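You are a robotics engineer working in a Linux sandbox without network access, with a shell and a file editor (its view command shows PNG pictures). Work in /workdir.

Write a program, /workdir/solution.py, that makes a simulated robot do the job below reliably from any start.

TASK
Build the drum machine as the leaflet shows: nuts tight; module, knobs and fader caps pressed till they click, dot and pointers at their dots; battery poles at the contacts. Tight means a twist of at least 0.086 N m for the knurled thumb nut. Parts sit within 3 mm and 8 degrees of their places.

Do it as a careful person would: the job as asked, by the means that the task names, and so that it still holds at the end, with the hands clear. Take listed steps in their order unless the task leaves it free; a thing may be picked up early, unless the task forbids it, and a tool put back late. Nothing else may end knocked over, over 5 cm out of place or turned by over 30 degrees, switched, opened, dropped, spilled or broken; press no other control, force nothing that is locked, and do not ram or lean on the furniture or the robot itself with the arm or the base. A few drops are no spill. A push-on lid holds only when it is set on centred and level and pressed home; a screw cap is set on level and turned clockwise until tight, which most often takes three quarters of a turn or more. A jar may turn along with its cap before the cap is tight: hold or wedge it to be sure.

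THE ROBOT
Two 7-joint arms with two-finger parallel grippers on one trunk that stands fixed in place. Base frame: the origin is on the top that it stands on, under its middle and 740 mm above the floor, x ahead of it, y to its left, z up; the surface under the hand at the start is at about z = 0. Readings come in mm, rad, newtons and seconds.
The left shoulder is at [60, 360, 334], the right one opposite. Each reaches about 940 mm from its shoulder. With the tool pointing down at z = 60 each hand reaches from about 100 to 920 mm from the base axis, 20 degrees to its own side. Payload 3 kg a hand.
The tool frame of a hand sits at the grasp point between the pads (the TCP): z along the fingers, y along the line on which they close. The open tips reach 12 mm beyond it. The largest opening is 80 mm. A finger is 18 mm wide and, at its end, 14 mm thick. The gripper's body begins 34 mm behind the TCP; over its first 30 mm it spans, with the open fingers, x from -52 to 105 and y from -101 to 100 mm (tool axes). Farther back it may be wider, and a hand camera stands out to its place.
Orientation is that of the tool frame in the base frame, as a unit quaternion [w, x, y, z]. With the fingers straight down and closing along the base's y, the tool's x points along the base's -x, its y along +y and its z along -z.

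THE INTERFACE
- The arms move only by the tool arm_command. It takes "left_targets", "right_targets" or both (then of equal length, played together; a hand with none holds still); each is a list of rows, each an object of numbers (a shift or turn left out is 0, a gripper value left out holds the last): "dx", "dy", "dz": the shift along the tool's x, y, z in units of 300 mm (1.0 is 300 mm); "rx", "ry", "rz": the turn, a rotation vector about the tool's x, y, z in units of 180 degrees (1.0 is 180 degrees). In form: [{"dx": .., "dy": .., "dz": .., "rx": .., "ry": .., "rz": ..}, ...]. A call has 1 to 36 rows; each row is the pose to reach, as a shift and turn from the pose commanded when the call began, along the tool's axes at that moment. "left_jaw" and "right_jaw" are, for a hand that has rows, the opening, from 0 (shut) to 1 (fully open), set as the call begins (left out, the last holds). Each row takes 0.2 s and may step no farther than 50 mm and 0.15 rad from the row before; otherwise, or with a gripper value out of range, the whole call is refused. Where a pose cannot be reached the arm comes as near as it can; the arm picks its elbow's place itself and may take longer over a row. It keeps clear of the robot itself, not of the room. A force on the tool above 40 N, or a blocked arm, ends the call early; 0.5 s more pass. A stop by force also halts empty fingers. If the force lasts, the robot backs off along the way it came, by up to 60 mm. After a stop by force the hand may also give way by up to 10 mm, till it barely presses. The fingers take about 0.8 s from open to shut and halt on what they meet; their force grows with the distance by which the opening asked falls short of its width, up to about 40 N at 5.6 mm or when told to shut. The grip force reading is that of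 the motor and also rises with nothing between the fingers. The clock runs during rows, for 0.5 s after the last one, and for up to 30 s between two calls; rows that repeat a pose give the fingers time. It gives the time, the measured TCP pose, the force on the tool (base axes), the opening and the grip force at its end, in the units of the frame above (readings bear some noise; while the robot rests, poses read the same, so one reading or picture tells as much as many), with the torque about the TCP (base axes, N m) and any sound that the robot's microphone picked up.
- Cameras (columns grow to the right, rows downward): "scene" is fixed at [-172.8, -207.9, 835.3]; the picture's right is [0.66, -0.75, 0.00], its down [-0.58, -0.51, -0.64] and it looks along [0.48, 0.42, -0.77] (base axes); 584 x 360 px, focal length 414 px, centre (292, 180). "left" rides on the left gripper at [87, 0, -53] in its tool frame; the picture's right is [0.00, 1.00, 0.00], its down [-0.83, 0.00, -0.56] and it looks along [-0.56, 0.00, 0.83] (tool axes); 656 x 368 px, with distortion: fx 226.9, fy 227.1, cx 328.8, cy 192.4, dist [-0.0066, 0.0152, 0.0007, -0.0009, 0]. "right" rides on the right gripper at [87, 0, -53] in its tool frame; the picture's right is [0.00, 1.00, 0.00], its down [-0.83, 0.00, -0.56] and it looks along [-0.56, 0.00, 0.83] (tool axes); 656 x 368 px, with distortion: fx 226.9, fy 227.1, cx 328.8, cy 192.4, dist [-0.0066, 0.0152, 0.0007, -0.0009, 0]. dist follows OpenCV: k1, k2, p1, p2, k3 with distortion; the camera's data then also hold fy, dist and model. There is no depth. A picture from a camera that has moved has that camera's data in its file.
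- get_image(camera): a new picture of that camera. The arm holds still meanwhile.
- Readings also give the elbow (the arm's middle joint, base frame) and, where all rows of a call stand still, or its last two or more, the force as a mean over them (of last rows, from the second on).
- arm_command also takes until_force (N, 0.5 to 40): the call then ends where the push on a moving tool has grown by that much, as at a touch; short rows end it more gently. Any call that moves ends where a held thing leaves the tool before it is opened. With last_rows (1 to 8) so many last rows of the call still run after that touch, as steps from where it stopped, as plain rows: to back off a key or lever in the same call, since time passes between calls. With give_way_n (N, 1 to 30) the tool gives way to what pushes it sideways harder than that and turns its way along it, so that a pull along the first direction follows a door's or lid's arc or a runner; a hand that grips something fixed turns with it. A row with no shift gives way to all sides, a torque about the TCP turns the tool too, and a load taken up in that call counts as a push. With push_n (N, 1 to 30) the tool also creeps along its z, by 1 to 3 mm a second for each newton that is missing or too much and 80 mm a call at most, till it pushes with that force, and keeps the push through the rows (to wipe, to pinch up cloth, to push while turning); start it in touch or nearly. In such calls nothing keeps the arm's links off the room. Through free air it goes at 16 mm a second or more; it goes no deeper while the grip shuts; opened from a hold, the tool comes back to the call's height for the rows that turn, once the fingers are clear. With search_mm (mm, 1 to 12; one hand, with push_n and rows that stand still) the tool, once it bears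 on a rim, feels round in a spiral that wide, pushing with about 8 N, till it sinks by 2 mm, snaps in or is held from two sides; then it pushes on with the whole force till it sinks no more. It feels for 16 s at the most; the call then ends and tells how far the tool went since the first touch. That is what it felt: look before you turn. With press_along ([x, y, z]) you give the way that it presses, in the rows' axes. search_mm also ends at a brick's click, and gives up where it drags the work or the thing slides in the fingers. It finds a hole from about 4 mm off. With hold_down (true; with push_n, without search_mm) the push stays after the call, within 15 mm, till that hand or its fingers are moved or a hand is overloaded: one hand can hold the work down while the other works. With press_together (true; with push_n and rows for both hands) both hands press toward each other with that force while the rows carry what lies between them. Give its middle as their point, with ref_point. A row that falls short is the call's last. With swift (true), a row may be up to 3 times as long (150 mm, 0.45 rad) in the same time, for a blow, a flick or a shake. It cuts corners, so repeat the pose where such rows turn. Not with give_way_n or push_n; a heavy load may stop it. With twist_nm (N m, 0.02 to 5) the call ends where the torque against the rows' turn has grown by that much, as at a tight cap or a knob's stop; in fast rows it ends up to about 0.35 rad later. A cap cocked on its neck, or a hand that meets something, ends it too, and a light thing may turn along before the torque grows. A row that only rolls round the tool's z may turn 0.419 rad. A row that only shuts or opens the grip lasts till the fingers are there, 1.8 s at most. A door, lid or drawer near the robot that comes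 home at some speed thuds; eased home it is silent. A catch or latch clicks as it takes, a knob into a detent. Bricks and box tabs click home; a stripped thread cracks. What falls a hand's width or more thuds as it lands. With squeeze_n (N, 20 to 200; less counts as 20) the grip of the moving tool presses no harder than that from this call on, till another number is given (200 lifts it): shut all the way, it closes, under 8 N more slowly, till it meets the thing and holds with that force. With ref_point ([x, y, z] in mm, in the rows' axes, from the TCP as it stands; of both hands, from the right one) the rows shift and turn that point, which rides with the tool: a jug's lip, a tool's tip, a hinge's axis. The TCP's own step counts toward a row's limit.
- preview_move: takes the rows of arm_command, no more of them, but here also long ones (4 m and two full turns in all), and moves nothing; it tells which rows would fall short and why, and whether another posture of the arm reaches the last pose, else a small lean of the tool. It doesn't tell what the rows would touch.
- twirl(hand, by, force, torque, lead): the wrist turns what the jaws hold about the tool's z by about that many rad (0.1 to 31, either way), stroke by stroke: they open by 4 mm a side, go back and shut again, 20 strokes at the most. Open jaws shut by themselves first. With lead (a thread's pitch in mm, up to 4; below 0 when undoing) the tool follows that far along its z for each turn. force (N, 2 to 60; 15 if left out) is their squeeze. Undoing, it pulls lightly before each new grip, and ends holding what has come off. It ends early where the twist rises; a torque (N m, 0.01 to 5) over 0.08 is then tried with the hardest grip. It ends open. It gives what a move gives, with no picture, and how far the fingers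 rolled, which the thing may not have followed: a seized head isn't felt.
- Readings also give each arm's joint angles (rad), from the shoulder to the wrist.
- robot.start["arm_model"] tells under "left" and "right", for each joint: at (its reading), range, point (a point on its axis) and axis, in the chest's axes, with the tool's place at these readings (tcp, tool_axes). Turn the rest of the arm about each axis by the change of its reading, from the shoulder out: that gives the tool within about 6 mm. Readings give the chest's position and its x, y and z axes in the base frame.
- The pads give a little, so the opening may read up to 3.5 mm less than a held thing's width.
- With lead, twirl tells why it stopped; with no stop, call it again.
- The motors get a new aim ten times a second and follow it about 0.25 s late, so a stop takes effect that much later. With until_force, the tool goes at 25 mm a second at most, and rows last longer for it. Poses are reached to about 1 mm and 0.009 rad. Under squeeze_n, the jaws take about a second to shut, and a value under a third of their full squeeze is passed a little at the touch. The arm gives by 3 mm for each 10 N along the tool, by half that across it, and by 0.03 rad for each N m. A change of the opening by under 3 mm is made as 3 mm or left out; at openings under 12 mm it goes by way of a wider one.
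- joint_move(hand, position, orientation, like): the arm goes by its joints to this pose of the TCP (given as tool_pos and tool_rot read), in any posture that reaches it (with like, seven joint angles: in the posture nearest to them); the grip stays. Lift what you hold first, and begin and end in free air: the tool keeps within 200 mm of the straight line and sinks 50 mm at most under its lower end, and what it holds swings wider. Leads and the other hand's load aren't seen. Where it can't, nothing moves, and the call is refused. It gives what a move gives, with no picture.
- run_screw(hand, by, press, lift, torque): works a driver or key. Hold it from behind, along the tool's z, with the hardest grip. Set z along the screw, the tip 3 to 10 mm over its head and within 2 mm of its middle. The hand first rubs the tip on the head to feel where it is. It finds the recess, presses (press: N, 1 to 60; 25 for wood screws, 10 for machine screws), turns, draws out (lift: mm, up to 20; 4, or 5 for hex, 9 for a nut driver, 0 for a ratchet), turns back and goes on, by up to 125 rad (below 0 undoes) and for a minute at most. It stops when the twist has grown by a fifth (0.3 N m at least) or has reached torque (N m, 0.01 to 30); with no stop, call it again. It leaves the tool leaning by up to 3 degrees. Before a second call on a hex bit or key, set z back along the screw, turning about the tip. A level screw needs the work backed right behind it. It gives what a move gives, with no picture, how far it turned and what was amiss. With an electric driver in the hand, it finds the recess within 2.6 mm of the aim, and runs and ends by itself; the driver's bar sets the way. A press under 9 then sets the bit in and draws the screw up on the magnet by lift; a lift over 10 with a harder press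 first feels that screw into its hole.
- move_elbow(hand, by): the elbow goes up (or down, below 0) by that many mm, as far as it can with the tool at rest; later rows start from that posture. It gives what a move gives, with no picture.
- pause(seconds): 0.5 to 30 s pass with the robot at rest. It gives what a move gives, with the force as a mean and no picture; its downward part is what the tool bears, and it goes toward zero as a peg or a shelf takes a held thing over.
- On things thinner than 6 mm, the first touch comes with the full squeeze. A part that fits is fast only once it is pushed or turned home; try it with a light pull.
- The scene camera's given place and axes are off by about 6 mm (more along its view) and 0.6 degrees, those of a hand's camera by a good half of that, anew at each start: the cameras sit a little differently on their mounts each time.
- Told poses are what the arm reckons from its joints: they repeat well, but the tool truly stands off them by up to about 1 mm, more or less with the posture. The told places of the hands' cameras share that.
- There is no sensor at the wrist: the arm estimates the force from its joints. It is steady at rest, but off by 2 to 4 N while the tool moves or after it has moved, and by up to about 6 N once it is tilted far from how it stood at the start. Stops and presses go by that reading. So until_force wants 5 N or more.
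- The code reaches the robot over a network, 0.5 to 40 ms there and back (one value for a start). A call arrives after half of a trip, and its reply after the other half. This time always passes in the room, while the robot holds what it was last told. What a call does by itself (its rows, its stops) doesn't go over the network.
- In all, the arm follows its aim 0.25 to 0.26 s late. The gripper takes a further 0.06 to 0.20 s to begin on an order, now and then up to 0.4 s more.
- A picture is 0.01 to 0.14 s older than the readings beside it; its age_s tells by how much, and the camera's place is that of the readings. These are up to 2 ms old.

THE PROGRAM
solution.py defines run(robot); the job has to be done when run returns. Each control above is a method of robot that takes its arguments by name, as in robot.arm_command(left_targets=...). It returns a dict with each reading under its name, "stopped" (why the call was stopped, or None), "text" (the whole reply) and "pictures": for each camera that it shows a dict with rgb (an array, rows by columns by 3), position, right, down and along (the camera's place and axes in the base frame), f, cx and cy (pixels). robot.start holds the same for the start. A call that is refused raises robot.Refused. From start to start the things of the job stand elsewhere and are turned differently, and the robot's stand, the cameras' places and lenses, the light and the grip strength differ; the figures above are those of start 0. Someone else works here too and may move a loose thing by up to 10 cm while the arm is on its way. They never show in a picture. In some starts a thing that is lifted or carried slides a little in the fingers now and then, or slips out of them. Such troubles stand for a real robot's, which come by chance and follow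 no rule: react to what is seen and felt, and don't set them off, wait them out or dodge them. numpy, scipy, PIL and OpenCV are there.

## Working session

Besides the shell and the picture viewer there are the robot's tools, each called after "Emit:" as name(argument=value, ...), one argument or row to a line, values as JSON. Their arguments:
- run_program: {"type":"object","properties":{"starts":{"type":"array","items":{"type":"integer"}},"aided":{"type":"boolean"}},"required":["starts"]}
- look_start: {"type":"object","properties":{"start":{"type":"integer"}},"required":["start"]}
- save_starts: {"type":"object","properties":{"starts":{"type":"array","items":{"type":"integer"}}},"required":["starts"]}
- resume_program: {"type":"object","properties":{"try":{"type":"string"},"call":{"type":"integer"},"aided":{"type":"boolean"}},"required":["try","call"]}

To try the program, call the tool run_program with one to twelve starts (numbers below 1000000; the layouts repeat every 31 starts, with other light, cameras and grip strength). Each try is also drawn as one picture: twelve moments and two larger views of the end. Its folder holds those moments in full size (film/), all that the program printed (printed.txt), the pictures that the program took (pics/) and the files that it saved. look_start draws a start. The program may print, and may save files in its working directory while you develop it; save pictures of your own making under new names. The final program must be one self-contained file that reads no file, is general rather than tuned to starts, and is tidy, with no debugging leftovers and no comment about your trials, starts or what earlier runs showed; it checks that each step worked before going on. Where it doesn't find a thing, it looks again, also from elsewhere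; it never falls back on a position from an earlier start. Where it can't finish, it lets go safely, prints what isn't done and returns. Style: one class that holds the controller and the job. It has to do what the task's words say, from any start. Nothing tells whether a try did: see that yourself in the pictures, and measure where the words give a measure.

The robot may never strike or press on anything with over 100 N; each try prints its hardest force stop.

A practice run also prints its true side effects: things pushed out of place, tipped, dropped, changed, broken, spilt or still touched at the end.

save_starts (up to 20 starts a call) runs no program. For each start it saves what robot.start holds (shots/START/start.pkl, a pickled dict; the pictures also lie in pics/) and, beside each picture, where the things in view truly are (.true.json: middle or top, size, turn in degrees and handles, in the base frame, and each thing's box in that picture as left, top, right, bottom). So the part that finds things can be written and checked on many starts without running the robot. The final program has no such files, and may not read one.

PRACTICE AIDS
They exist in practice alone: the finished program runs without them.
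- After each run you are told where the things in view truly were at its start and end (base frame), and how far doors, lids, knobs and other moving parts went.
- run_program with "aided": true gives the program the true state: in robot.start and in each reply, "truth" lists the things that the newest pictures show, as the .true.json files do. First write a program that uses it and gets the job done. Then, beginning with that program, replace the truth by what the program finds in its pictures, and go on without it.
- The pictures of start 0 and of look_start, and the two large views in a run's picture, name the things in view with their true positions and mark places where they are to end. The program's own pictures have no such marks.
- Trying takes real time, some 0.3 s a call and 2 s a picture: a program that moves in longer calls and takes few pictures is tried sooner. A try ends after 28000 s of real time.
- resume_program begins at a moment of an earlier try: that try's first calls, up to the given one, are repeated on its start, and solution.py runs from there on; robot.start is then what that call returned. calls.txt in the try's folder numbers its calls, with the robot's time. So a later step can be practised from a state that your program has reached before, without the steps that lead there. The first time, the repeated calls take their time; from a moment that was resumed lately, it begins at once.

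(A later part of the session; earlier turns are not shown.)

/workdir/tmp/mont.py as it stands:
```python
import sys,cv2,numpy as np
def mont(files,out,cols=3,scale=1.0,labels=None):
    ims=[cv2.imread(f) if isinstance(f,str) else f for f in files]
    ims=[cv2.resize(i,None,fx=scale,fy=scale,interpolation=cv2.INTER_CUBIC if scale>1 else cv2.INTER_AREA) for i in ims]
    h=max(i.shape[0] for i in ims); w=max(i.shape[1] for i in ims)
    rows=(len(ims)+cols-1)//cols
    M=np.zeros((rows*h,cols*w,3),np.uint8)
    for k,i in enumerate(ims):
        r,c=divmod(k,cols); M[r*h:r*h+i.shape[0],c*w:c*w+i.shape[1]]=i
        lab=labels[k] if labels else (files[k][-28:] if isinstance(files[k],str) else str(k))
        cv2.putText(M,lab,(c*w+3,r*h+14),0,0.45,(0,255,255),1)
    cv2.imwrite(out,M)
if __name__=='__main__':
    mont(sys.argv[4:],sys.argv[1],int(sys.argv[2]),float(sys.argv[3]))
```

View /workdir/tmp/a.png

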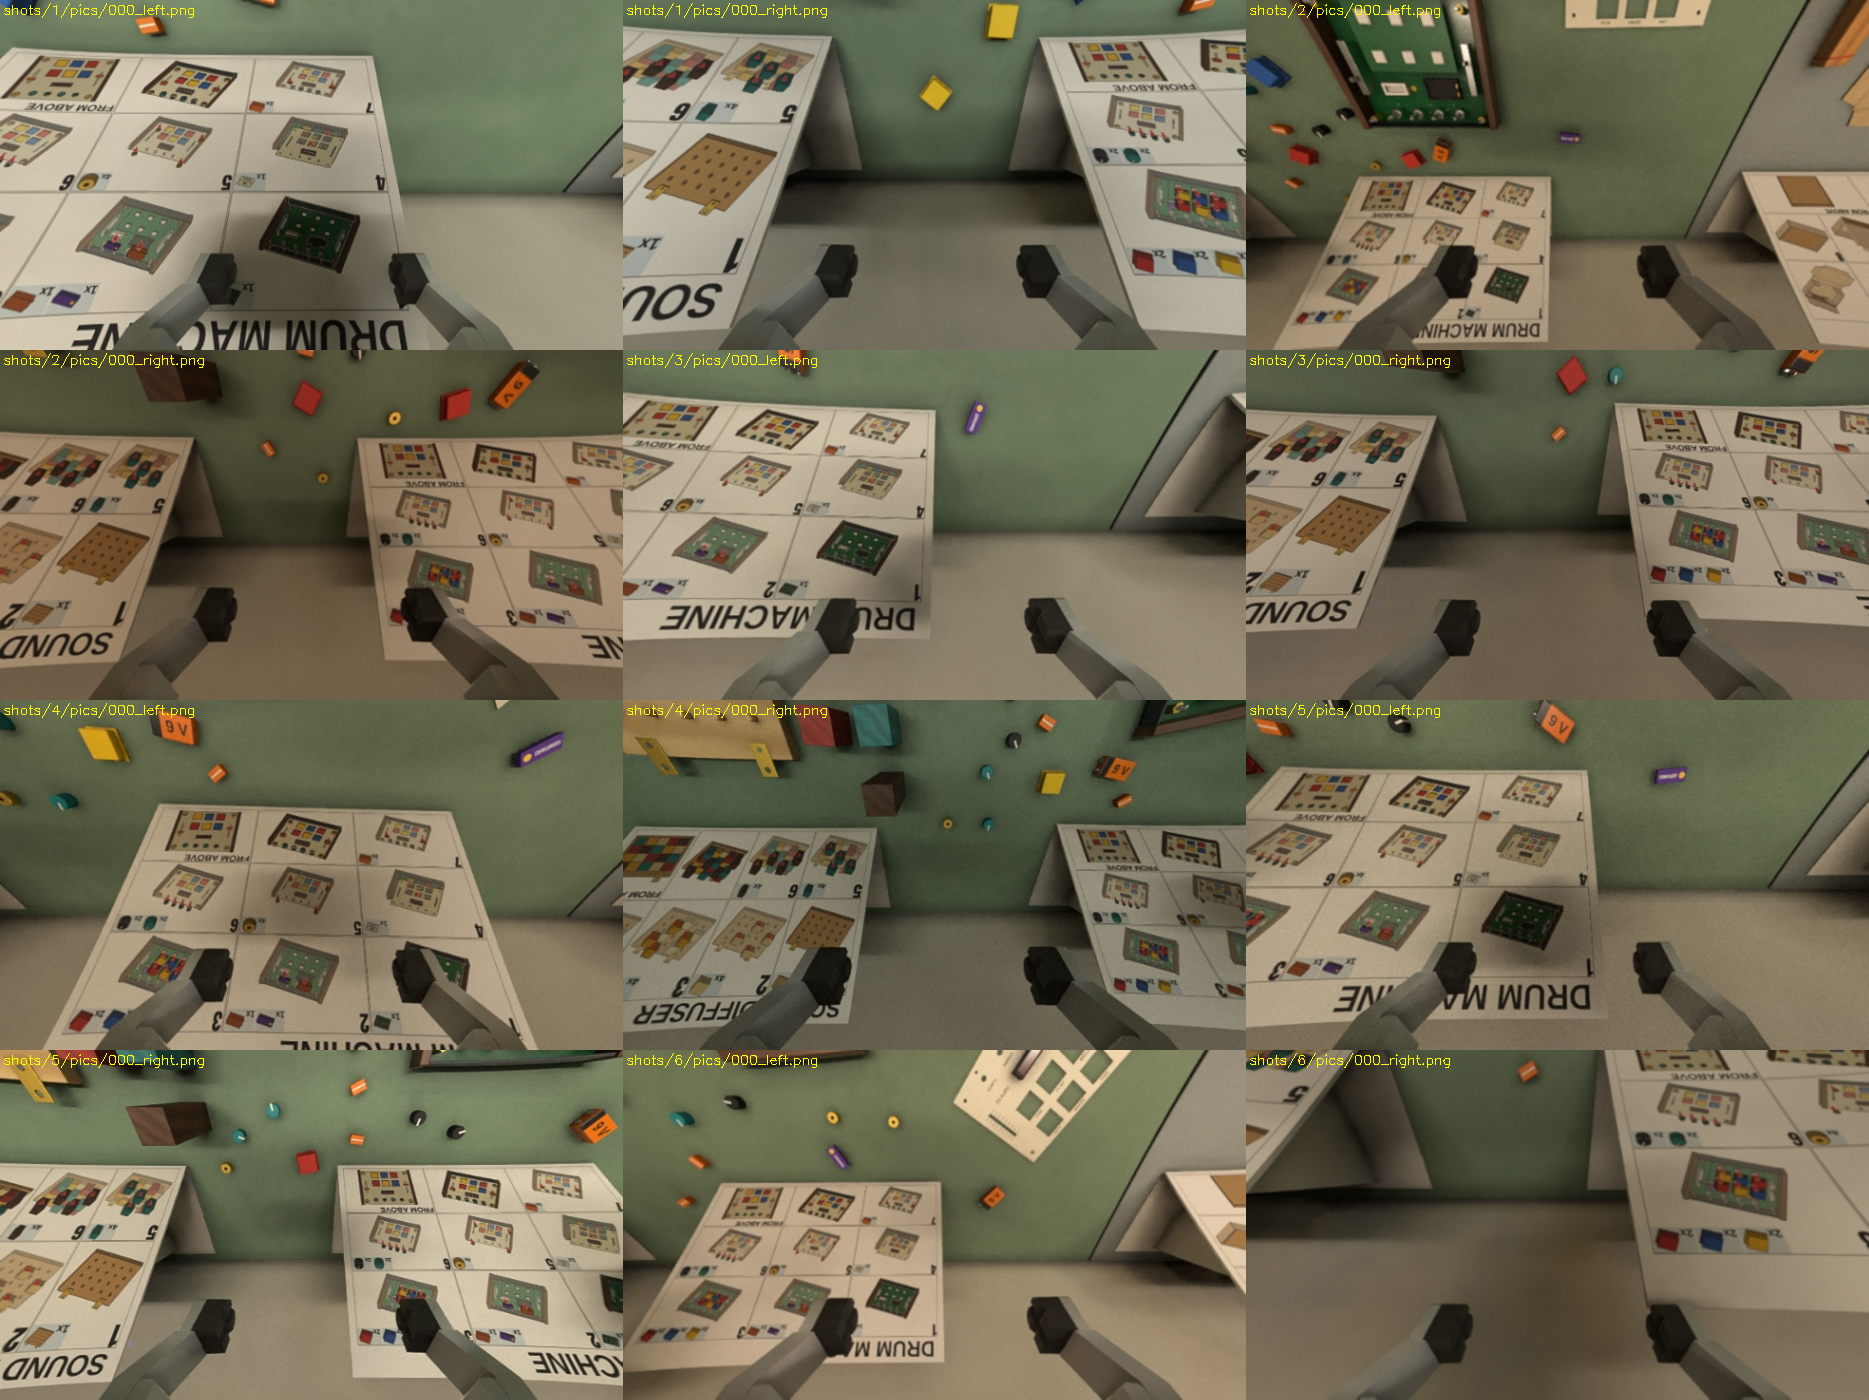

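Emit:
look_start(
  start=5,
)

```text
clock: 0.0
left_tool_pos: [580.7, 203.0, 290.2]
left_tool_rot: [0.0, 0.0, 1.0, 0.0]
left_force: [0.0, 0.0, 0.0]
left_torque: [0.0, 0.0, 0.0]
left_width: 80.0
left_grip_force: 0.0
left_joint angles: [0.215, 0.033, 0.079, 2.142, -0.003, 0.967, 0.295]
left_elbow: [149.0, 334.1, 647.0]
right_tool_pos: [512.1, -216.8, 315.7]
right_tool_rot: [-0.001, 0.0, 1.0, 0.0]
right_force: [0.0, 0.0, 0.0]
right_torque: [0.0, 0.0, 0.0]
right_width: 80.0
right_grip_force: 0.1
right_joint angles: [0.204, -0.201, 0.099, 2.339, 0.023, 1.004, 0.288]
right_elbow: [76.0, -347.9, 660.0]
chest position: [-0.0, 0.1, 334.0]
chest axes: [[1.0, 0.0, 0.0], [0.0, 1.0, 0.0], [0.0, 0.0, 1.0]]
pictures: runs/003_start5/pics/000_scene.png, runs/003_start5/pics/000_right.png, runs/003_start5/pics/000_left.png
```

```bash
cd /workdir; python3 tmp/mont.py tmp/a.png 1 2 runs/003_start5/pics/000_{scene,right}.png; ls runs runs/*
```

```text
runs:
003_start5

runs/003_start5:
pics
```

View /workdir/tmp/a.png

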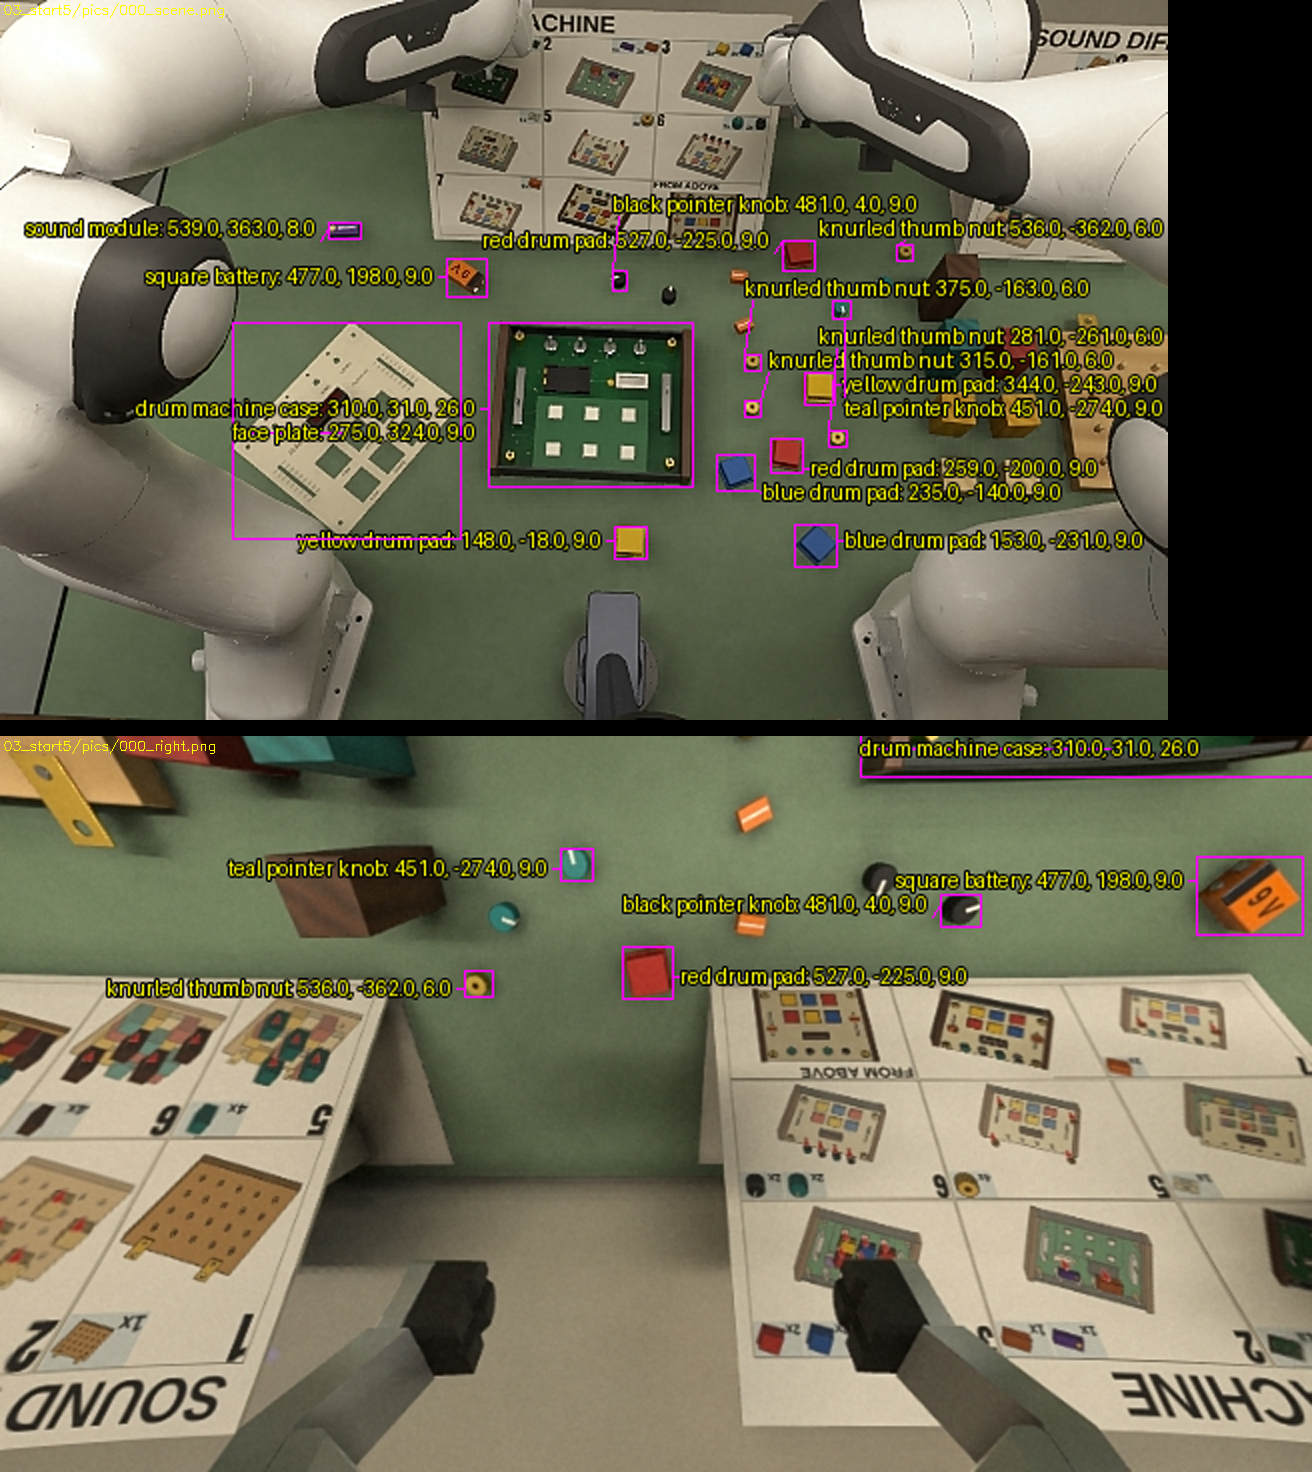

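```bash
cd /workdir; cat > tmp/lib0.py <<'E'
import numpy as np, cv2, time, pickle
from scipy.spatial.transform import Rotation as Rot
np.set_printoptions(precision=2, suppress=True, linewidth=200)
def qR(q): return Rot.from_quat([q[1],q[2],q[3],q[0]]).as_matrix()
def Rz(a): return Rot.from_euler('z',a,degrees=True).as_matrix()
def Ry(a): return Rot.from_euler('y',a,degrees=True).as_matrix()
DOWN=np.diag([-1.,1,-1])
CAM=np.array([87.,0,-53])
def down(yaw=0,pitch=0): return Rz(yaw)@Ry(pitch)@DOWN   # pitch>0: fingers point back to -x (camera looks more straight down)
class B:
    def __init__(s,robot):
        s.r=robot; s.last=robot.start; s.n=0
    def pose(s,h): return np.array(s.last[h+'_tool_pos']),qR(s.last[h+'_tool_rot'])
    def rows(s,h,p,R,step=45,rstep=0.14,hold=0):
        p0,R0=s.pose(h)
        d=R0.T@(np.array(p,float)-p0); w=Rot.from_matrix(R0.T@R).as_rotvec()
        n=int(max(1,np.ceil(np.linalg.norm(d)/step),np.ceil(np.linalg.norm(w)/rstep)))
        out=[]
        for i in list(range(1,n+1))+[n]*hold:
            a=d*i/n/300; b=w*i/n/np.pi
            out.append(dict(dx=a[0],dy=a[1],dz=a[2],rx=b[0],ry=b[1],rz=b[2]))
        return [{k:float(v) for k,v in r.items()} for r in out]
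    def move(s,h,p,R=None,jaw=None,step=45,hold=0,say=True,**kw):
        if R is None: R=s.pose(h)[1]
        a={h+'_targets':s.rows(h,p,R,step,hold=hold)}
        if jaw is not None: a[h+'_jaw']=float(jaw/80)
        t=time.time()
        s.last=s.r.arm_command(**a,**kw)
        p1,R1=s.pose(h)
        if say: print('move',h,np.array(p),'err',p1-p,np.degrees(Rot.from_matrix(R1@R.T).as_rotvec()),'F',s.last[h+'_force'],'w',s.last[h+'_width'],'stop',s.last['stopped'],'t %.1f'%s.last['clock'],'real %.1f'%(time.time()-t),list(s.last.get('pictures',{})))
        return s.last
    def cam_at(s,h,c,R,**kw): return s.move(h,np.array(c,float)-R@CAM,R,**kw)
    def look(s,h,tgt,dist,R,**kw):
        al=R@np.array([-0.5606,0,0.8281])
        s.cam_at(h,np.array(tgt,float)-al*dist,R,**kw); return s.pic(h)
    def pic(s,c):
        t=time.time(); r=s.r.get_image(camera=c); s.n+=1
        print('pic',s.n,c,'real %.1f'%(time.time()-t)); return r['pictures'][c]
E
cat tmp/lib0.py > solution.py; cat >> solution.py <<'E'
def run(robot):
    b=B(robot)
    print([m for m in dir(robot) if not m.startswith('_')])
    r=b.move('right',[380,-330,330],down())
    print(r['text']); print(r.keys())
    b.move('left',[400,200,330],down())
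    b.pic('scene')
    R=down(0,-22)
    b.cam_at('left',[370,20,330],R); b.pic('left')
    for z,x in [(300,490),(220,450),(150,420)]:
        for y in [140,20,-100]:
            b.cam_at('left',[x,y,z],R); b.pic('left')
    b.cam_at('left',[300,30,300],down())
    for yaw in [0,-90,90]:
        b.look('left',[310,31,15],240,down(yaw,20))
    R=down(0,10)
    for t in [[350,80,15],[350,-20,15],[270,80,15],[270,-20,15]]:
        b.look('left',t,150,R)
    b.move('left',[350,150,250],down())
    b.look('left',[275,324,5],220,down(0,25))
    b.look('left',[275,324,5],150,down(-35,-10))
    b.look('left',[275,324,5],150,down(55,-10))
    b.move('left',[400,200,200],down())
    b.look('left',[477,198,9],130,down(0,10))
    b.look('left',[477,198,9],130,down(57,-10))
    b.move('left',[400,300,200],down())
    b.look('left',[539,363,8],130,down(0,10))
    b.look('left',[539,363,8],130,down(0,-20))
    b.move('left',[400,360,300],down())
    b.look('right',[330,-180,8],140,down(0,10))
    b.look('right',[440,-150,8],140,down(0,10))
    b.look('right',[260,-180,8],140,down(0,-20))
E
```

```text
(no output)
```

Emit:
run_program(
  starts=[5],
  aided=true,
)

```text
start 5: the program ran to its end; ended at 47 s after 62 calls; force stops 0; side effects: none; picture: runs/004_start5/film.png
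truly, at the start (base frame, mm): drum machine case middle [310.0, 31.0, 26.0], turned -90.0 degrees; square battery middle [477.0, 198.0, 9.0], turned 57.0 degrees; red drum pad middle [259.0, -200.0, 9.0], turned -8.0 degrees; blue drum pad middle [153.0, -231.0, 9.0], turned 45.0 degrees; yellow drum pad middle [148.0, -18.0, 9.0], turned 89.0 degrees; blue drum pad middle [235.0, -140.0, 9.0], turned 112.0 degrees; yellow drum pad middle [344.0, -243.0, 9.0], turned -2.0 degrees; red drum pad middle [527.0, -225.0, 9.0], turned 11.0 degrees; face plate middle [275.0, 324.0, 9.0], turned -35.0 degrees; sound module middle [539.0, 363.0, 8.0], turned -86.0 degrees; knurled thumb nut middle [315.0, -161.0, 6.0], turned 88.0 degrees; knurled thumb nut middle [536.0, -362.0, 6.0], turned 61.0 degrees; knurled thumb nut middle [281.0, -261.0, 6.0], turned 92.0 degrees; knurled thumb nut middle [375.0, -163.0, 6.0], turned 127.0 degrees; black pointer knob middle [481.0, 4.0, 9.0], turned 19.0 degrees; teal pointer knob middle [451.0, -274.0, 9.0], turned 102.0 degrees
truly, at the end (base frame, mm): drum machine case middle [310.0, 31.0, 26.0], turned -90.0 degrees; square battery middle [477.0, 198.0, 9.0], turned 57.0 degrees; red drum pad middle [259.0, -200.0, 9.0], turned -8.0 degrees; blue drum pad middle [153.0, -231.0, 9.0], turned 45.0 degrees; yellow drum pad middle [148.0, -18.0, 9.0], turned 89.0 degrees; blue drum pad middle [235.0, -140.0, 9.0], turned 112.0 degrees; yellow drum pad middle [344.0, -243.0, 9.0], turned -2.0 degrees; red drum pad middle [527.0, -225.0, 9.0], turned 11.0 degrees; face plate middle [275.0, 324.0, 9.0], turned -35.0 degrees; sound module middle [539.0, 363.0, 8.0], turned -86.0 degrees; knurled thumb nut middle [315.0, -161.0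, 6.0], turned 88.0 degrees; knurled thumb nut middle [536.0, -362.0, 6.0], turned 61.0 degrees; knurled thumb nut middle [281.0, -261.0, 6.0], turned 92.0 degrees; knurled thumb nut middle [375.0, -163.0, 6.0], turned 127.0 degrees; black pointer knob middle [481.0, 4.0, 9.0], turned 19.0 degrees; teal pointer knob middle [451.0, -274.0, 9.0], turned 102.0 degrees
4.8  58.01] F [-0.2, 0.1, 1.1] w 80.0 stop None t 30.6 real 0.7 []
pic 16 left real 0.8
move left [285.23  80.    84.63] err [ 43.57 -30.3   53.77] [-5.02  4.68 58.01] F [1.0, -0.6, 1.4] w 80.0 stop None t 31.4 real 0.5 []
pic 17 left real 0.7
move left [285.23 -20.    84.63] err [42.67 68.8  53.77] [-5.06  4.77 57.49] F [0.2, -0.4, 1.2] w 80.0 stop None t 32.1 real 0.7 []
pic 18 left real 0.7
move left [350 150 250] err [ -23.2 -101.1 -110.7] [-10.19  13.42  56.93] F [0.1, -0.7, 1.2] w 80.0 stop None t 32.9 real 0.8 []
move left [296.67 324.   137.43] err [  30.23 -274.3     1.87] [ 2.75 -9.66 57.76] F [0.4, -0.3, 1.6] w 80.0 stop None t 33.6 real 0.7 []
pic 19 left real 1.3
move left [267.22 329.45  75.64] err [  57.98 -279.65   63.76] [-7.77 27.48 90.04] F [0.3, 0.3, 1.4] w 80.0 stop None t 34.4 real 0.9 []
pic 20 left real 1.2
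move left [269.55 316.22  75.64] err [  50.35 -248.42   59.26] [-20.92  11.18   1.92] F [1.2, -0.7, 1.3] w 80.0 stop None t 35.2 real 0.9 []
pic 21 left real 1.1
move left [400 200 200] err [ -80.1 -132.3  -65.1] [-8.86 11.37 56.87] F [0.9, -0.6, 1.3] w 80.0 stop None t 35.9 real 0.9 []
move left [500.4  198.    60.37] err [-178.4  -129.3    74.53] [-3.86  2.23 57.32] F [0.9, -0.5, 2.6] w 80.0 stop None t 36.7 real 0.8 []
pic 22 left real 1.1
move left [479.41 201.7   65.27] err [-151.31 -128.1    66.23] [-19.52   9.96   0.42] F [-0.8, -0.5, 2.1] w 80.0 stop None t 37.4 real 0.8 []
pic 23 left real 1.0
move left [400 300 200] err [ -70.6 -225.3  -67.4] [-8.03  9.59 58.01] F [0.2, -0.3, 2.5] w 80.0 stop None t 38.2 real 0.9 []
move left [562.4  363.    59.37] err [-231.3  -288.3    72.63] [-2.95  0.59 58.31] F [-0.1, -0.8, 1.3] w 80.0 stop None t 38.9 real 0.8 []
pic 24 left real 1.3
move left [533.58 363.    64.19] err [-201.58 -287.4    67.71] [-18.14  27.81  56.18] F [0.0, -1.5, 0.9] w 80.0 stop None t 39.7 real 0.8 []
pic 25 left real 0.8
move left [400 360 300] err [ -67.1 -283.1 -167.2] [-8.03  9.59 57.91] F [-0.4, -0.8, 1.8] w 80.0 stop None t 40.5 real 0.8 []
move right [ 349.31 -180.     68.5 ] err [ 1.19 -0.9  -0.7 ] [-0.24 -0.24 -0.09] F [1.4, -0.5, 0.0] w 80.0 stop None t 42.4 real 1.7 []
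pic 26 right real 1.0
move right [ 459.31 -150.     68.5 ] err [-0.21  0.7   0.3 ] [0.24 0.44 0.09] F [0.4, -0.8, -1.4] w 80.0 stop None t 43.6 real 1.0 []
pic 27 right real 0.9
move right [ 246.48 -180.     70.05] err [ 0.42  0.1  -1.15] [ 0.   -0.28  0.  ] F [1.1, 0.9, -0.3] w 80.0 stop None t 47.2 real 3.5 []
pic 28 right real 1.4
```

```bash
cd /workdir; ls runs/004_start5 ; head -c 5000 runs/004_start5/printed.txt; head -20 runs/004_start5/calls.txt | cut -c1-200; ls runs/004_start5/pics | head
```

```text
calls.txt
film
film.png
pics
printed.txt
solution.py
['Refused', 'start']
move right [ 380 -330  330] err [-0.2  0.3  0.3] [ 0.23 -0.23  0.11] F [0.8, 0.0, -2.3] w 80.0 stop None t 1.4 real 0.9 []
clock: 1.4
left_tool_pos: [580.8, 202.9, 290.1]
left_tool_rot: [0.0, 0.0, 1.0, 0.0]
left_force: [-0.2, -1.3, 0.3]
left_torque: [0.22, -0.03, -0.11]
left_width: 80.0
left_grip_force: 0.0
left_joint angles: [0.215, 0.033, 0.079, 2.142, -0.003, 0.967, 0.297]
left_elbow: [149.0, 334.1, 647.0]
right_tool_pos: [379.8, -329.7, 330.3]
right_tool_rot: [0.002, -0.001, 1.0, 0.002]
right_force: [0.8, 0.0, -2.3]
right_torque: [0.05, 0.05, -0.02]
right_width: 80.0
right_grip_force: 0.0
right_joint angles: [0.124, -0.735, -0.03, 2.74, -0.019, 1.133, 0.11]
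right_elbow: [-89.0, -380.9, 623.9]
right joints allow a turn about the tool's z of: [2.967, -4.712]
chest position: [-0.0, 0.1, 334.0]
chest axes: [[1.0, 0.0, 0.0], [0.0, 1.0, 0.0], [0.0, 0.0, 1.0]]
dict_keys(['stopped', 'text', 'clock', 'left_tool_pos', 'left_tool_rot', 'left_force', 'left_torque', 'left_width', 'left_grip_force', 'left_joint angles', 'left_elbow', 'right_tool_pos', 'right_tool_rot', 'right_force', 'right_torque', 'right_width', 'right_grip_force', 'right_joint angles', 'right_elbow', "right joints allow a turn about the tool's z of", 'chest position', 'chest axes', 'truth', 'pictures'])
move left [400 200 330] err [-0.7 -0.2 -0.9] [ 0.   -0.34  0.  ] F [0.4, 0.0, 1.4] w 80.0 stop None t 2.9 real 0.8 []
pic 1 scene real 0.8
move left [470.52  20.   313.45] err [ 0.38 -0.1   0.45] [-0.13  0.55  0.09] F [1.0, -1.2, 3.1] w 80.0 stop None t 4.5 real 0.9 []
pic 2 left real 1.3
move left [590.52 140.   283.45] err [1.28 0.5  0.85] [ 0.16 -0.15 -0.2 ] F [0.0, -0.9, 1.0] w 80.0 stop None t 5.9 real 0.9 []
pic 3 left real 0.7
move left [590.52  20.   283.45] err [-0.92 -0.5  -0.85] [ 0.29 -0.01  0.29] F [0.2, 0.7, 1.0] w 80.0 stop None t 7.1 real 0.7 []
pic 4 left real 0.7
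move left [ 590.52 -100.    283.45] err [0.28 0.   1.75] [-0.22  0.21 -0.04] F [0.3, 0.4, 1.7] w 80.0 stop None t 8.3 real 0.7 []
pic 5 left real 0.9
move left [550.52 140.   203.45] err [ 0.48  0.5  -0.55] [-0.16 -0.26 -0.38] F [0.2, -1.0, 1.7] w 80.0 stop None t 10.0 real 1.0 []
pic 6 left real 0.7
move left [550.52  20.   203.45] err [ 0.68 -1.1  -0.15] [ 0.05 -0.01  0.36] F [0.2, 0.5, 1.3] w 80.0 stop None t 11.3 real 0.8 []
pic 7 left real 0.7
move left [ 550.52 -100.    203.45] err [-0.32  0.4  -0.85] [0.22 0.21 0.04] F [0.4, -0.2, 1.3] w 80.0 stop None t 12.5 real 0.7 []
pic 8 left real 0.7
move left [520.52 140.   133.45] err [ 0.28  0.3  -0.25] [-0.41 -0.37 -0.31] F [0.2, -0.7, 1.7] w 80.0 stop None t 14.2 real 1.0 []
pic 9 left real 1.0
move left [520.52  20.   133.45] err [ 0.48 -0.5  -1.55] [0.45 0.21 0.09] F [1.3, -0.2, 1.8] w 80.0 stop None t 15.4 real 0.7 []
pic 10 left real 0.7
move left [ 520.52 -100.    133.45] err [0.38 0.   0.95] [-0.16 -0.15  0.2 ] F [-0.1, -0.3, 3.2] w 80.0 stop None t 16.8 real 0.9 []
pic 11 left real 0.8
move left [387.  30. 247.] err [0.7 0.6 0.6] [-0.34 -0.11 -0.34] F [0.1, -1.0, 1.4] w 80.0 stop None t 18.4 real 0.9 []
move left [315.17  31.   168.22] err [-0.87 -0.3   0.18] [0.31 0.28 0.41] F [0.3, 0.9, 1.4] w 80.0 stop None t 19.5 real 0.6 []
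pic 12 left real 1.1
move left [310.    25.83 168.22] err [ 0.3   0.77 -0.32] [ 0.03  0.23 -0.37] F [0.2, 0.5, 0.8] w 80.0 stop None t 22.5 real 1.5 []
pic 13 left real 1.4
move left [310.    36.17 168.22] err [-0.1  -0.77 -0.02] [-0.03 -0.33 -0.02] F [0.5, -0.8, 1.1] w 80.0 stop None t 28.0 real 3.1 []
pic 14 left real 1.1
move left [365.23  80.    84.63] err [-35.63 -28.5   54.27] [-5.57  4.95 58.7 ] F [-0.1, -1.2, 1.7] w 80.0 stop None t 29.8 real 1.4 []
pic 15 left real 0.8
move left [365.23 -20.    84.63] err [-35.43  70.1   53.67] [-5.14  4.8  58.01] F [-0.2, 0.1, 1.1] w 80.0 stop None t 30.6 real 0.7 []
pic 16 left real 0.8
move left [285.23  80.    84.63] err [ 43.57 -30.3   53.77] [-5.02  4.68 58.01] F [1.0, -0.6, 1.4] w 80.0 stop None t 31.4 real 0.5 []
pic 17 left real 0.7
move left [285.23 -20.    84.63] err [42.67 68.8  53.77] [-5.06  4.77 57.49] F [0.2, -0.4, 1.2] w 80.0 stop None t 32.1 real 0.7 []
pic 18 left real 0.7
move left [350 150 250] err [ -23.2 -101.1 -110.7] [-10.19  13.42  56.93] F [0.1, -0.7, 1.2] w 80.0 stop None t 32.9 real 0.8 []
move left [296.67 324.   137.43] err [  30.23 -274.3     1.87] [ 2.75 -9.66 57.76] F [0.4, -0.3, 1.6] w 80.0 stop None t 33.6 real 0.7 []
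pic 19 left real 1.3
move left [267.22 329.45  75.64] err [  57.98 -279.65   63.76] [-7.77 27.48 90.04] F [0.3, 0.3, 1.4] w 80.0 stop None t 34.4 real 0.9 []
pic 20 left real 1.2
move left [269.55 316.22  75.64] err [  50.35 -248.42   59.26] [-20.92  11.18   1.92] F [1.2, -0.7, 1.3] w 80.0 stop None t 35.2 real 0.9 []
pic 21 left real 1.1
move left [400 200 200] err [ -80.1 -132.3  -65.1] [-8.86 11.37 56.87] F [0.9, -0.6, 1.3] w 80.0 stop None t 35.9 real 0.9 []
move left [500.4  198.    60.37] err [-178.4  -129.3    74.53] [-3.86  2.23 57.32] F [0.9, -0.5, 2.6] w 80.0 stop No1 1.4 s arm_command
2 2.9 s arm_command
3 2.9 s get_image
4 4.5 s arm_command
5 4.5 s get_image
6 5.9 s arm_command
7 6.0 s get_image
8 7.1 s arm_command
9 7.1 s get_image
10 8.3 s arm_command
11 8.3 s get_image
12 10.0 s arm_command
13 10.1 s get_image
14 11.3 s arm_command
15 11.3 s get_image
16 12.5 s arm_command
17 12.5 s get_image
18 14.2 s arm_command
19 14.3 s get_image
20 15.4 s arm_command
000_left.json
000_left.png
000_right.json
000_right.png
000_scene.json
000_scene.png
003_scene.json
003_scene.png
005_left.json
005_left.png
```

View /workdir/runs/004_start5/film.png

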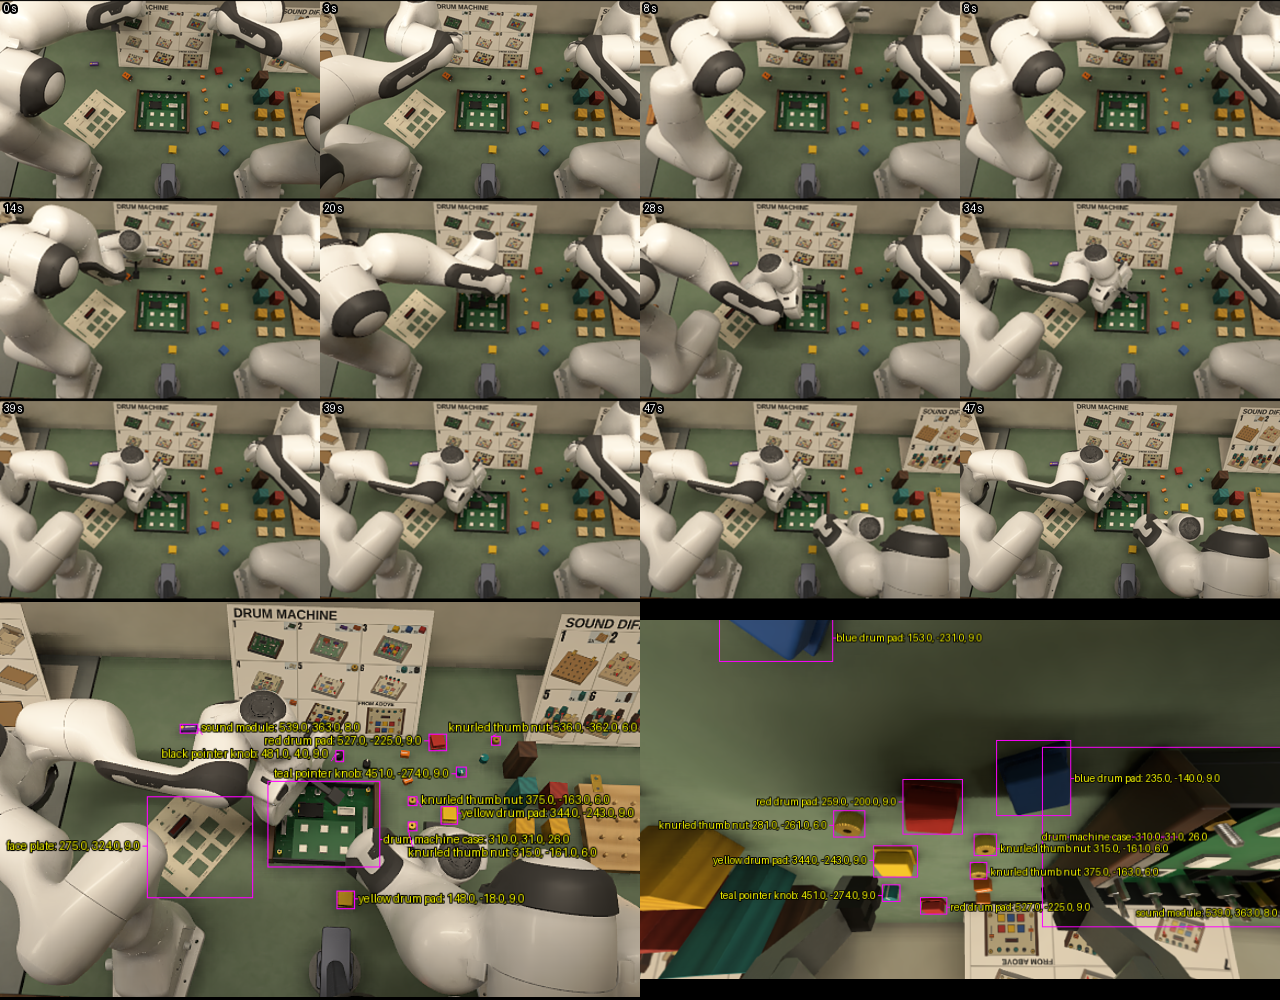

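```bash
cd /workdir; cat > tmp/m2.py <<'E'
import sys,cv2
sys.path.insert(0,'/workdir/tmp')
from mont import mont
P='runs/004_start5/pics/'
ims=[cv2.rotate(cv2.imread(P+f'{k:03d}_left.png'),cv2.ROTATE_180) for k in [7,9,11,13,15,17,19,21,23]]
mont(ims,'tmp/a.png',3,1.0)
E
python3 tmp/m2.py; ls runs/004_start5/pics/*.png | tr '\n' ' ' | sed 's/runs.004_start5.pics.//g'
```

```text
000_left.png 000_right.png 000_scene.png 003_scene.png 005_left.png 007_left.png 009_left.png 012_left.png 014_left.png 016_left.png 018_left.png 021_left.png 023_left.png 025_left.png 029_left.png 031_left.png 034_left.png 036_left.png 038_left.png 040_left.png 042_left.png 046_left.png 048_left.png 050_left.png 053_left.png 055_left.png 059_left.png 061_left.png 064_right.png 066_right.png 069_right.png [ WARN:0@0.026] global loadsave.cpp:275 findDecoder imread_('runs/004_start5/pics/011_left.png'): can't open/read file: check file path/integrity
[ WARN:0@0.026] global loadsave.cpp:275 findDecoder imread_('runs/004_start5/pics/013_left.png'): can't open/read file: check file path/integrity
[ WARN:0@0.026] global loadsave.cpp:275 findDecoder imread_('runs/004_start5/pics/015_left.png'): can't open/read file: check file path/integrity
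[ WARN:0@0.026] global loadsave.cpp:275 findDecoder imread_('runs/004_start5/pics/017_left.png'): can't open/read file: check file path/integrity
[ WARN:0@0.026] global loadsave.cpp:275 findDecoder imread_('runs/004_start5/pics/019_left.png'): can't open/read file: check file path/integrity
Traceback (most recent call last):
  File "/workdir/tmp/m2.py", line 6, in <module>
    mont(ims,'tmp/a.png',3,1.0)
    ~~~~^^^^^^^^^^^^^^^^^^^^^^^
  File "/workdir/tmp/mont.py", line 4, in mont
    ims=[cv2.resize(i,None,fx=scale,fy=scale,interpolation=cv2.INTER_CUBIC if scale>1 else cv2.INTER_AREA) for i in ims]
         ~~~~~~~~~~^^^^^^^^^^^^^^^^^^^^^^^^^^^^^^^^^^^^^^^^^^^^^^^^^^^^^^^^^^^^^^^^^^^^^^^^^^^^^^^^^^^^^^^
cv2.error: OpenCV(4.12.0) /io/opencv/modules/imgproc/src/resize.cpp:4208: error: (-215:Assertion failed) !ssize.empty() in function 'resize'
```

View /workdir/tmp/a.png

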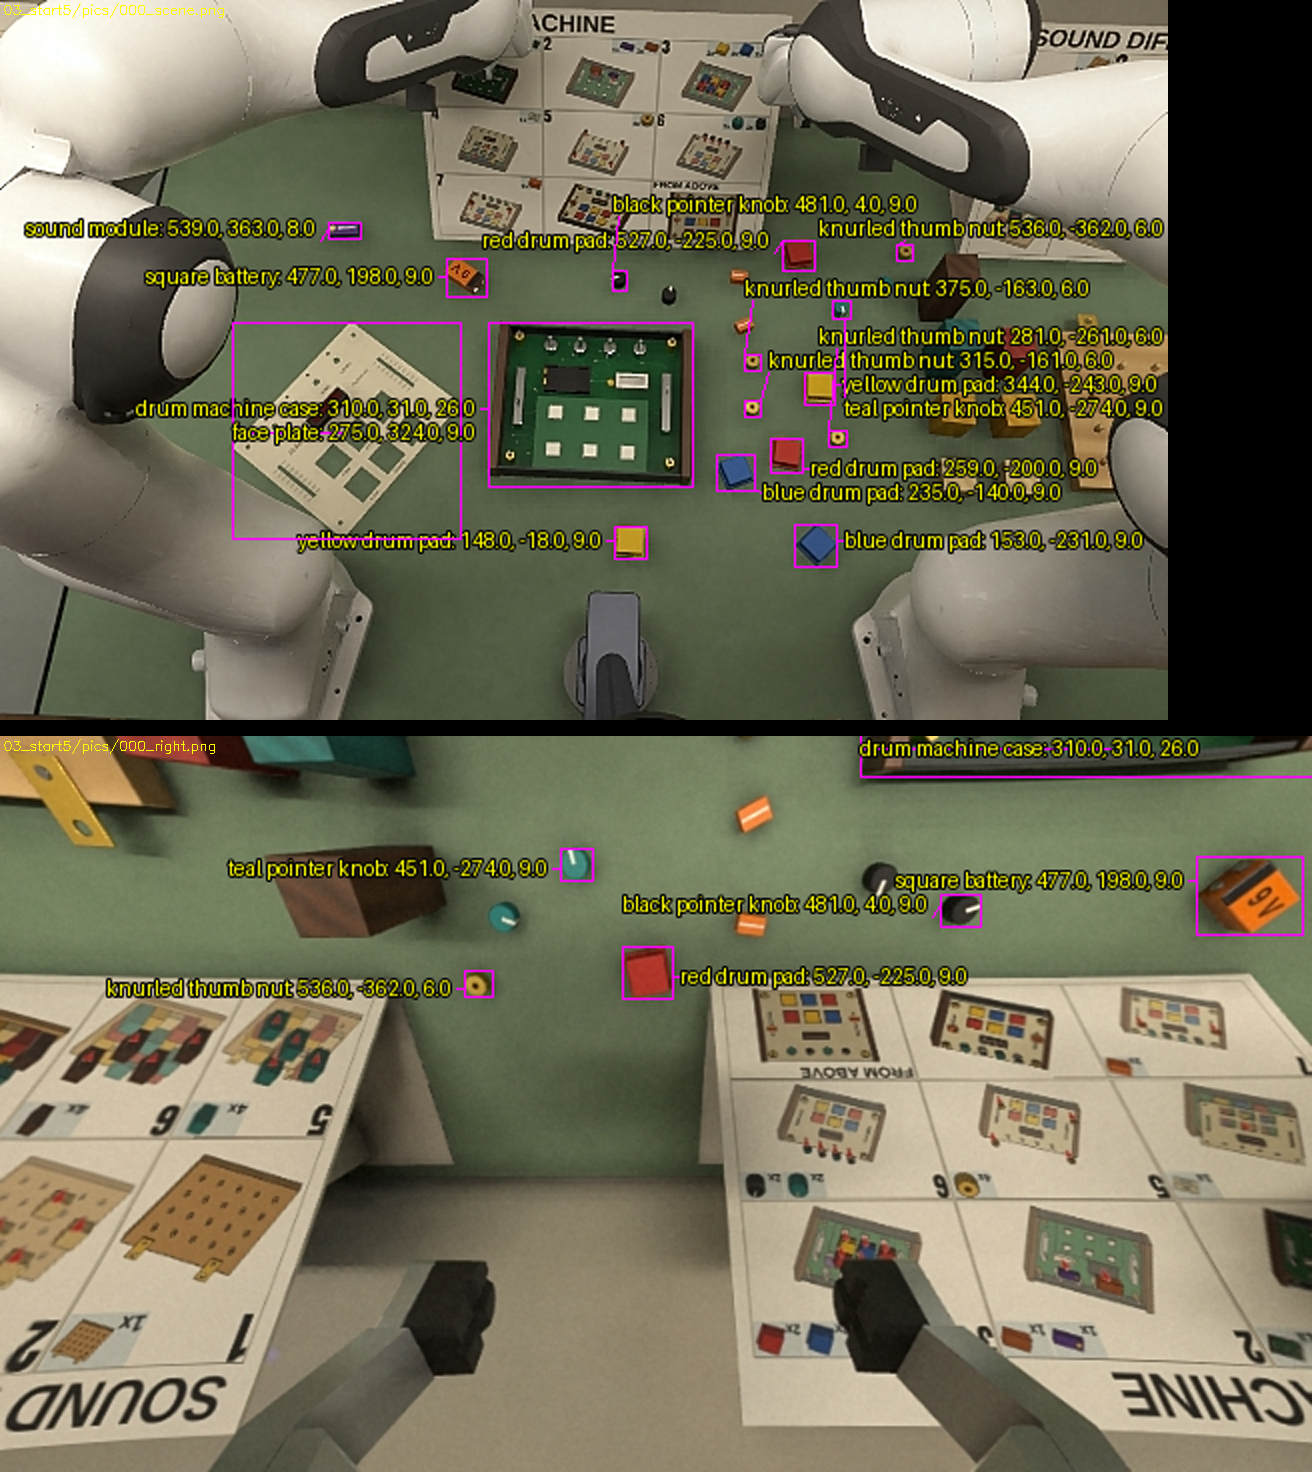

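```bash
cd /workdir; rm tmp/a.png; sed -i 's/\[7,9,11,13,15,17,19,21,23\]/[7,9,12,14,16,18,21,23,25]/' tmp/m2.py; python3 tmp/m2.py
```

```text
(no output)
```

View /workdir/tmp/a.png

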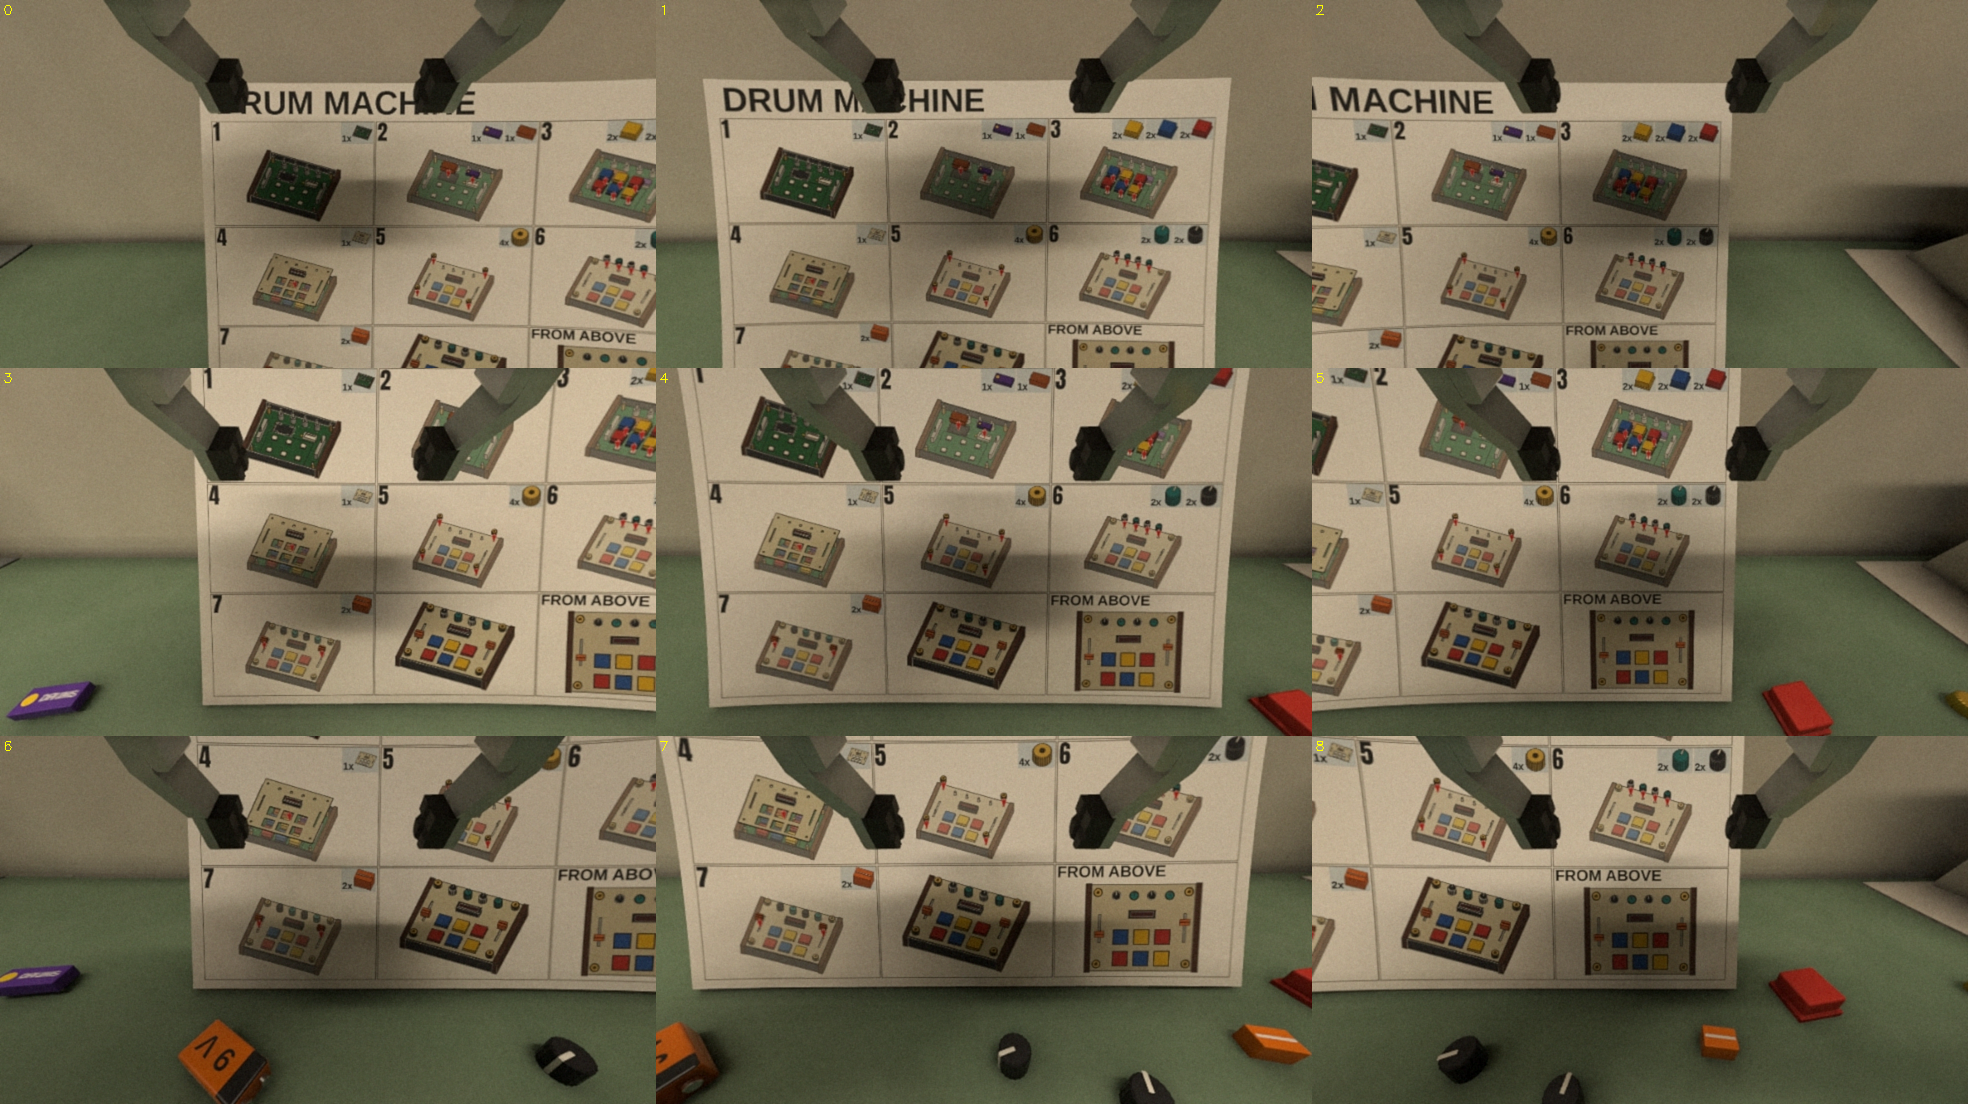

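```bash
cd /workdir; cat > tmp/m2.py <<'E'
import sys,cv2
sys.path.insert(0,'/workdir/tmp')
from mont import mont
P='runs/004_start5/pics/'
ims=[cv2.rotate(cv2.imread(P+k+'.png'),cv2.ROTATE_180) for k in ['029_left','036_left','064_right','066_right']]
mont(ims,'tmp/a.png',2,1.5)
E
python3 tmp/m2.py
```

```text
(no output)
```

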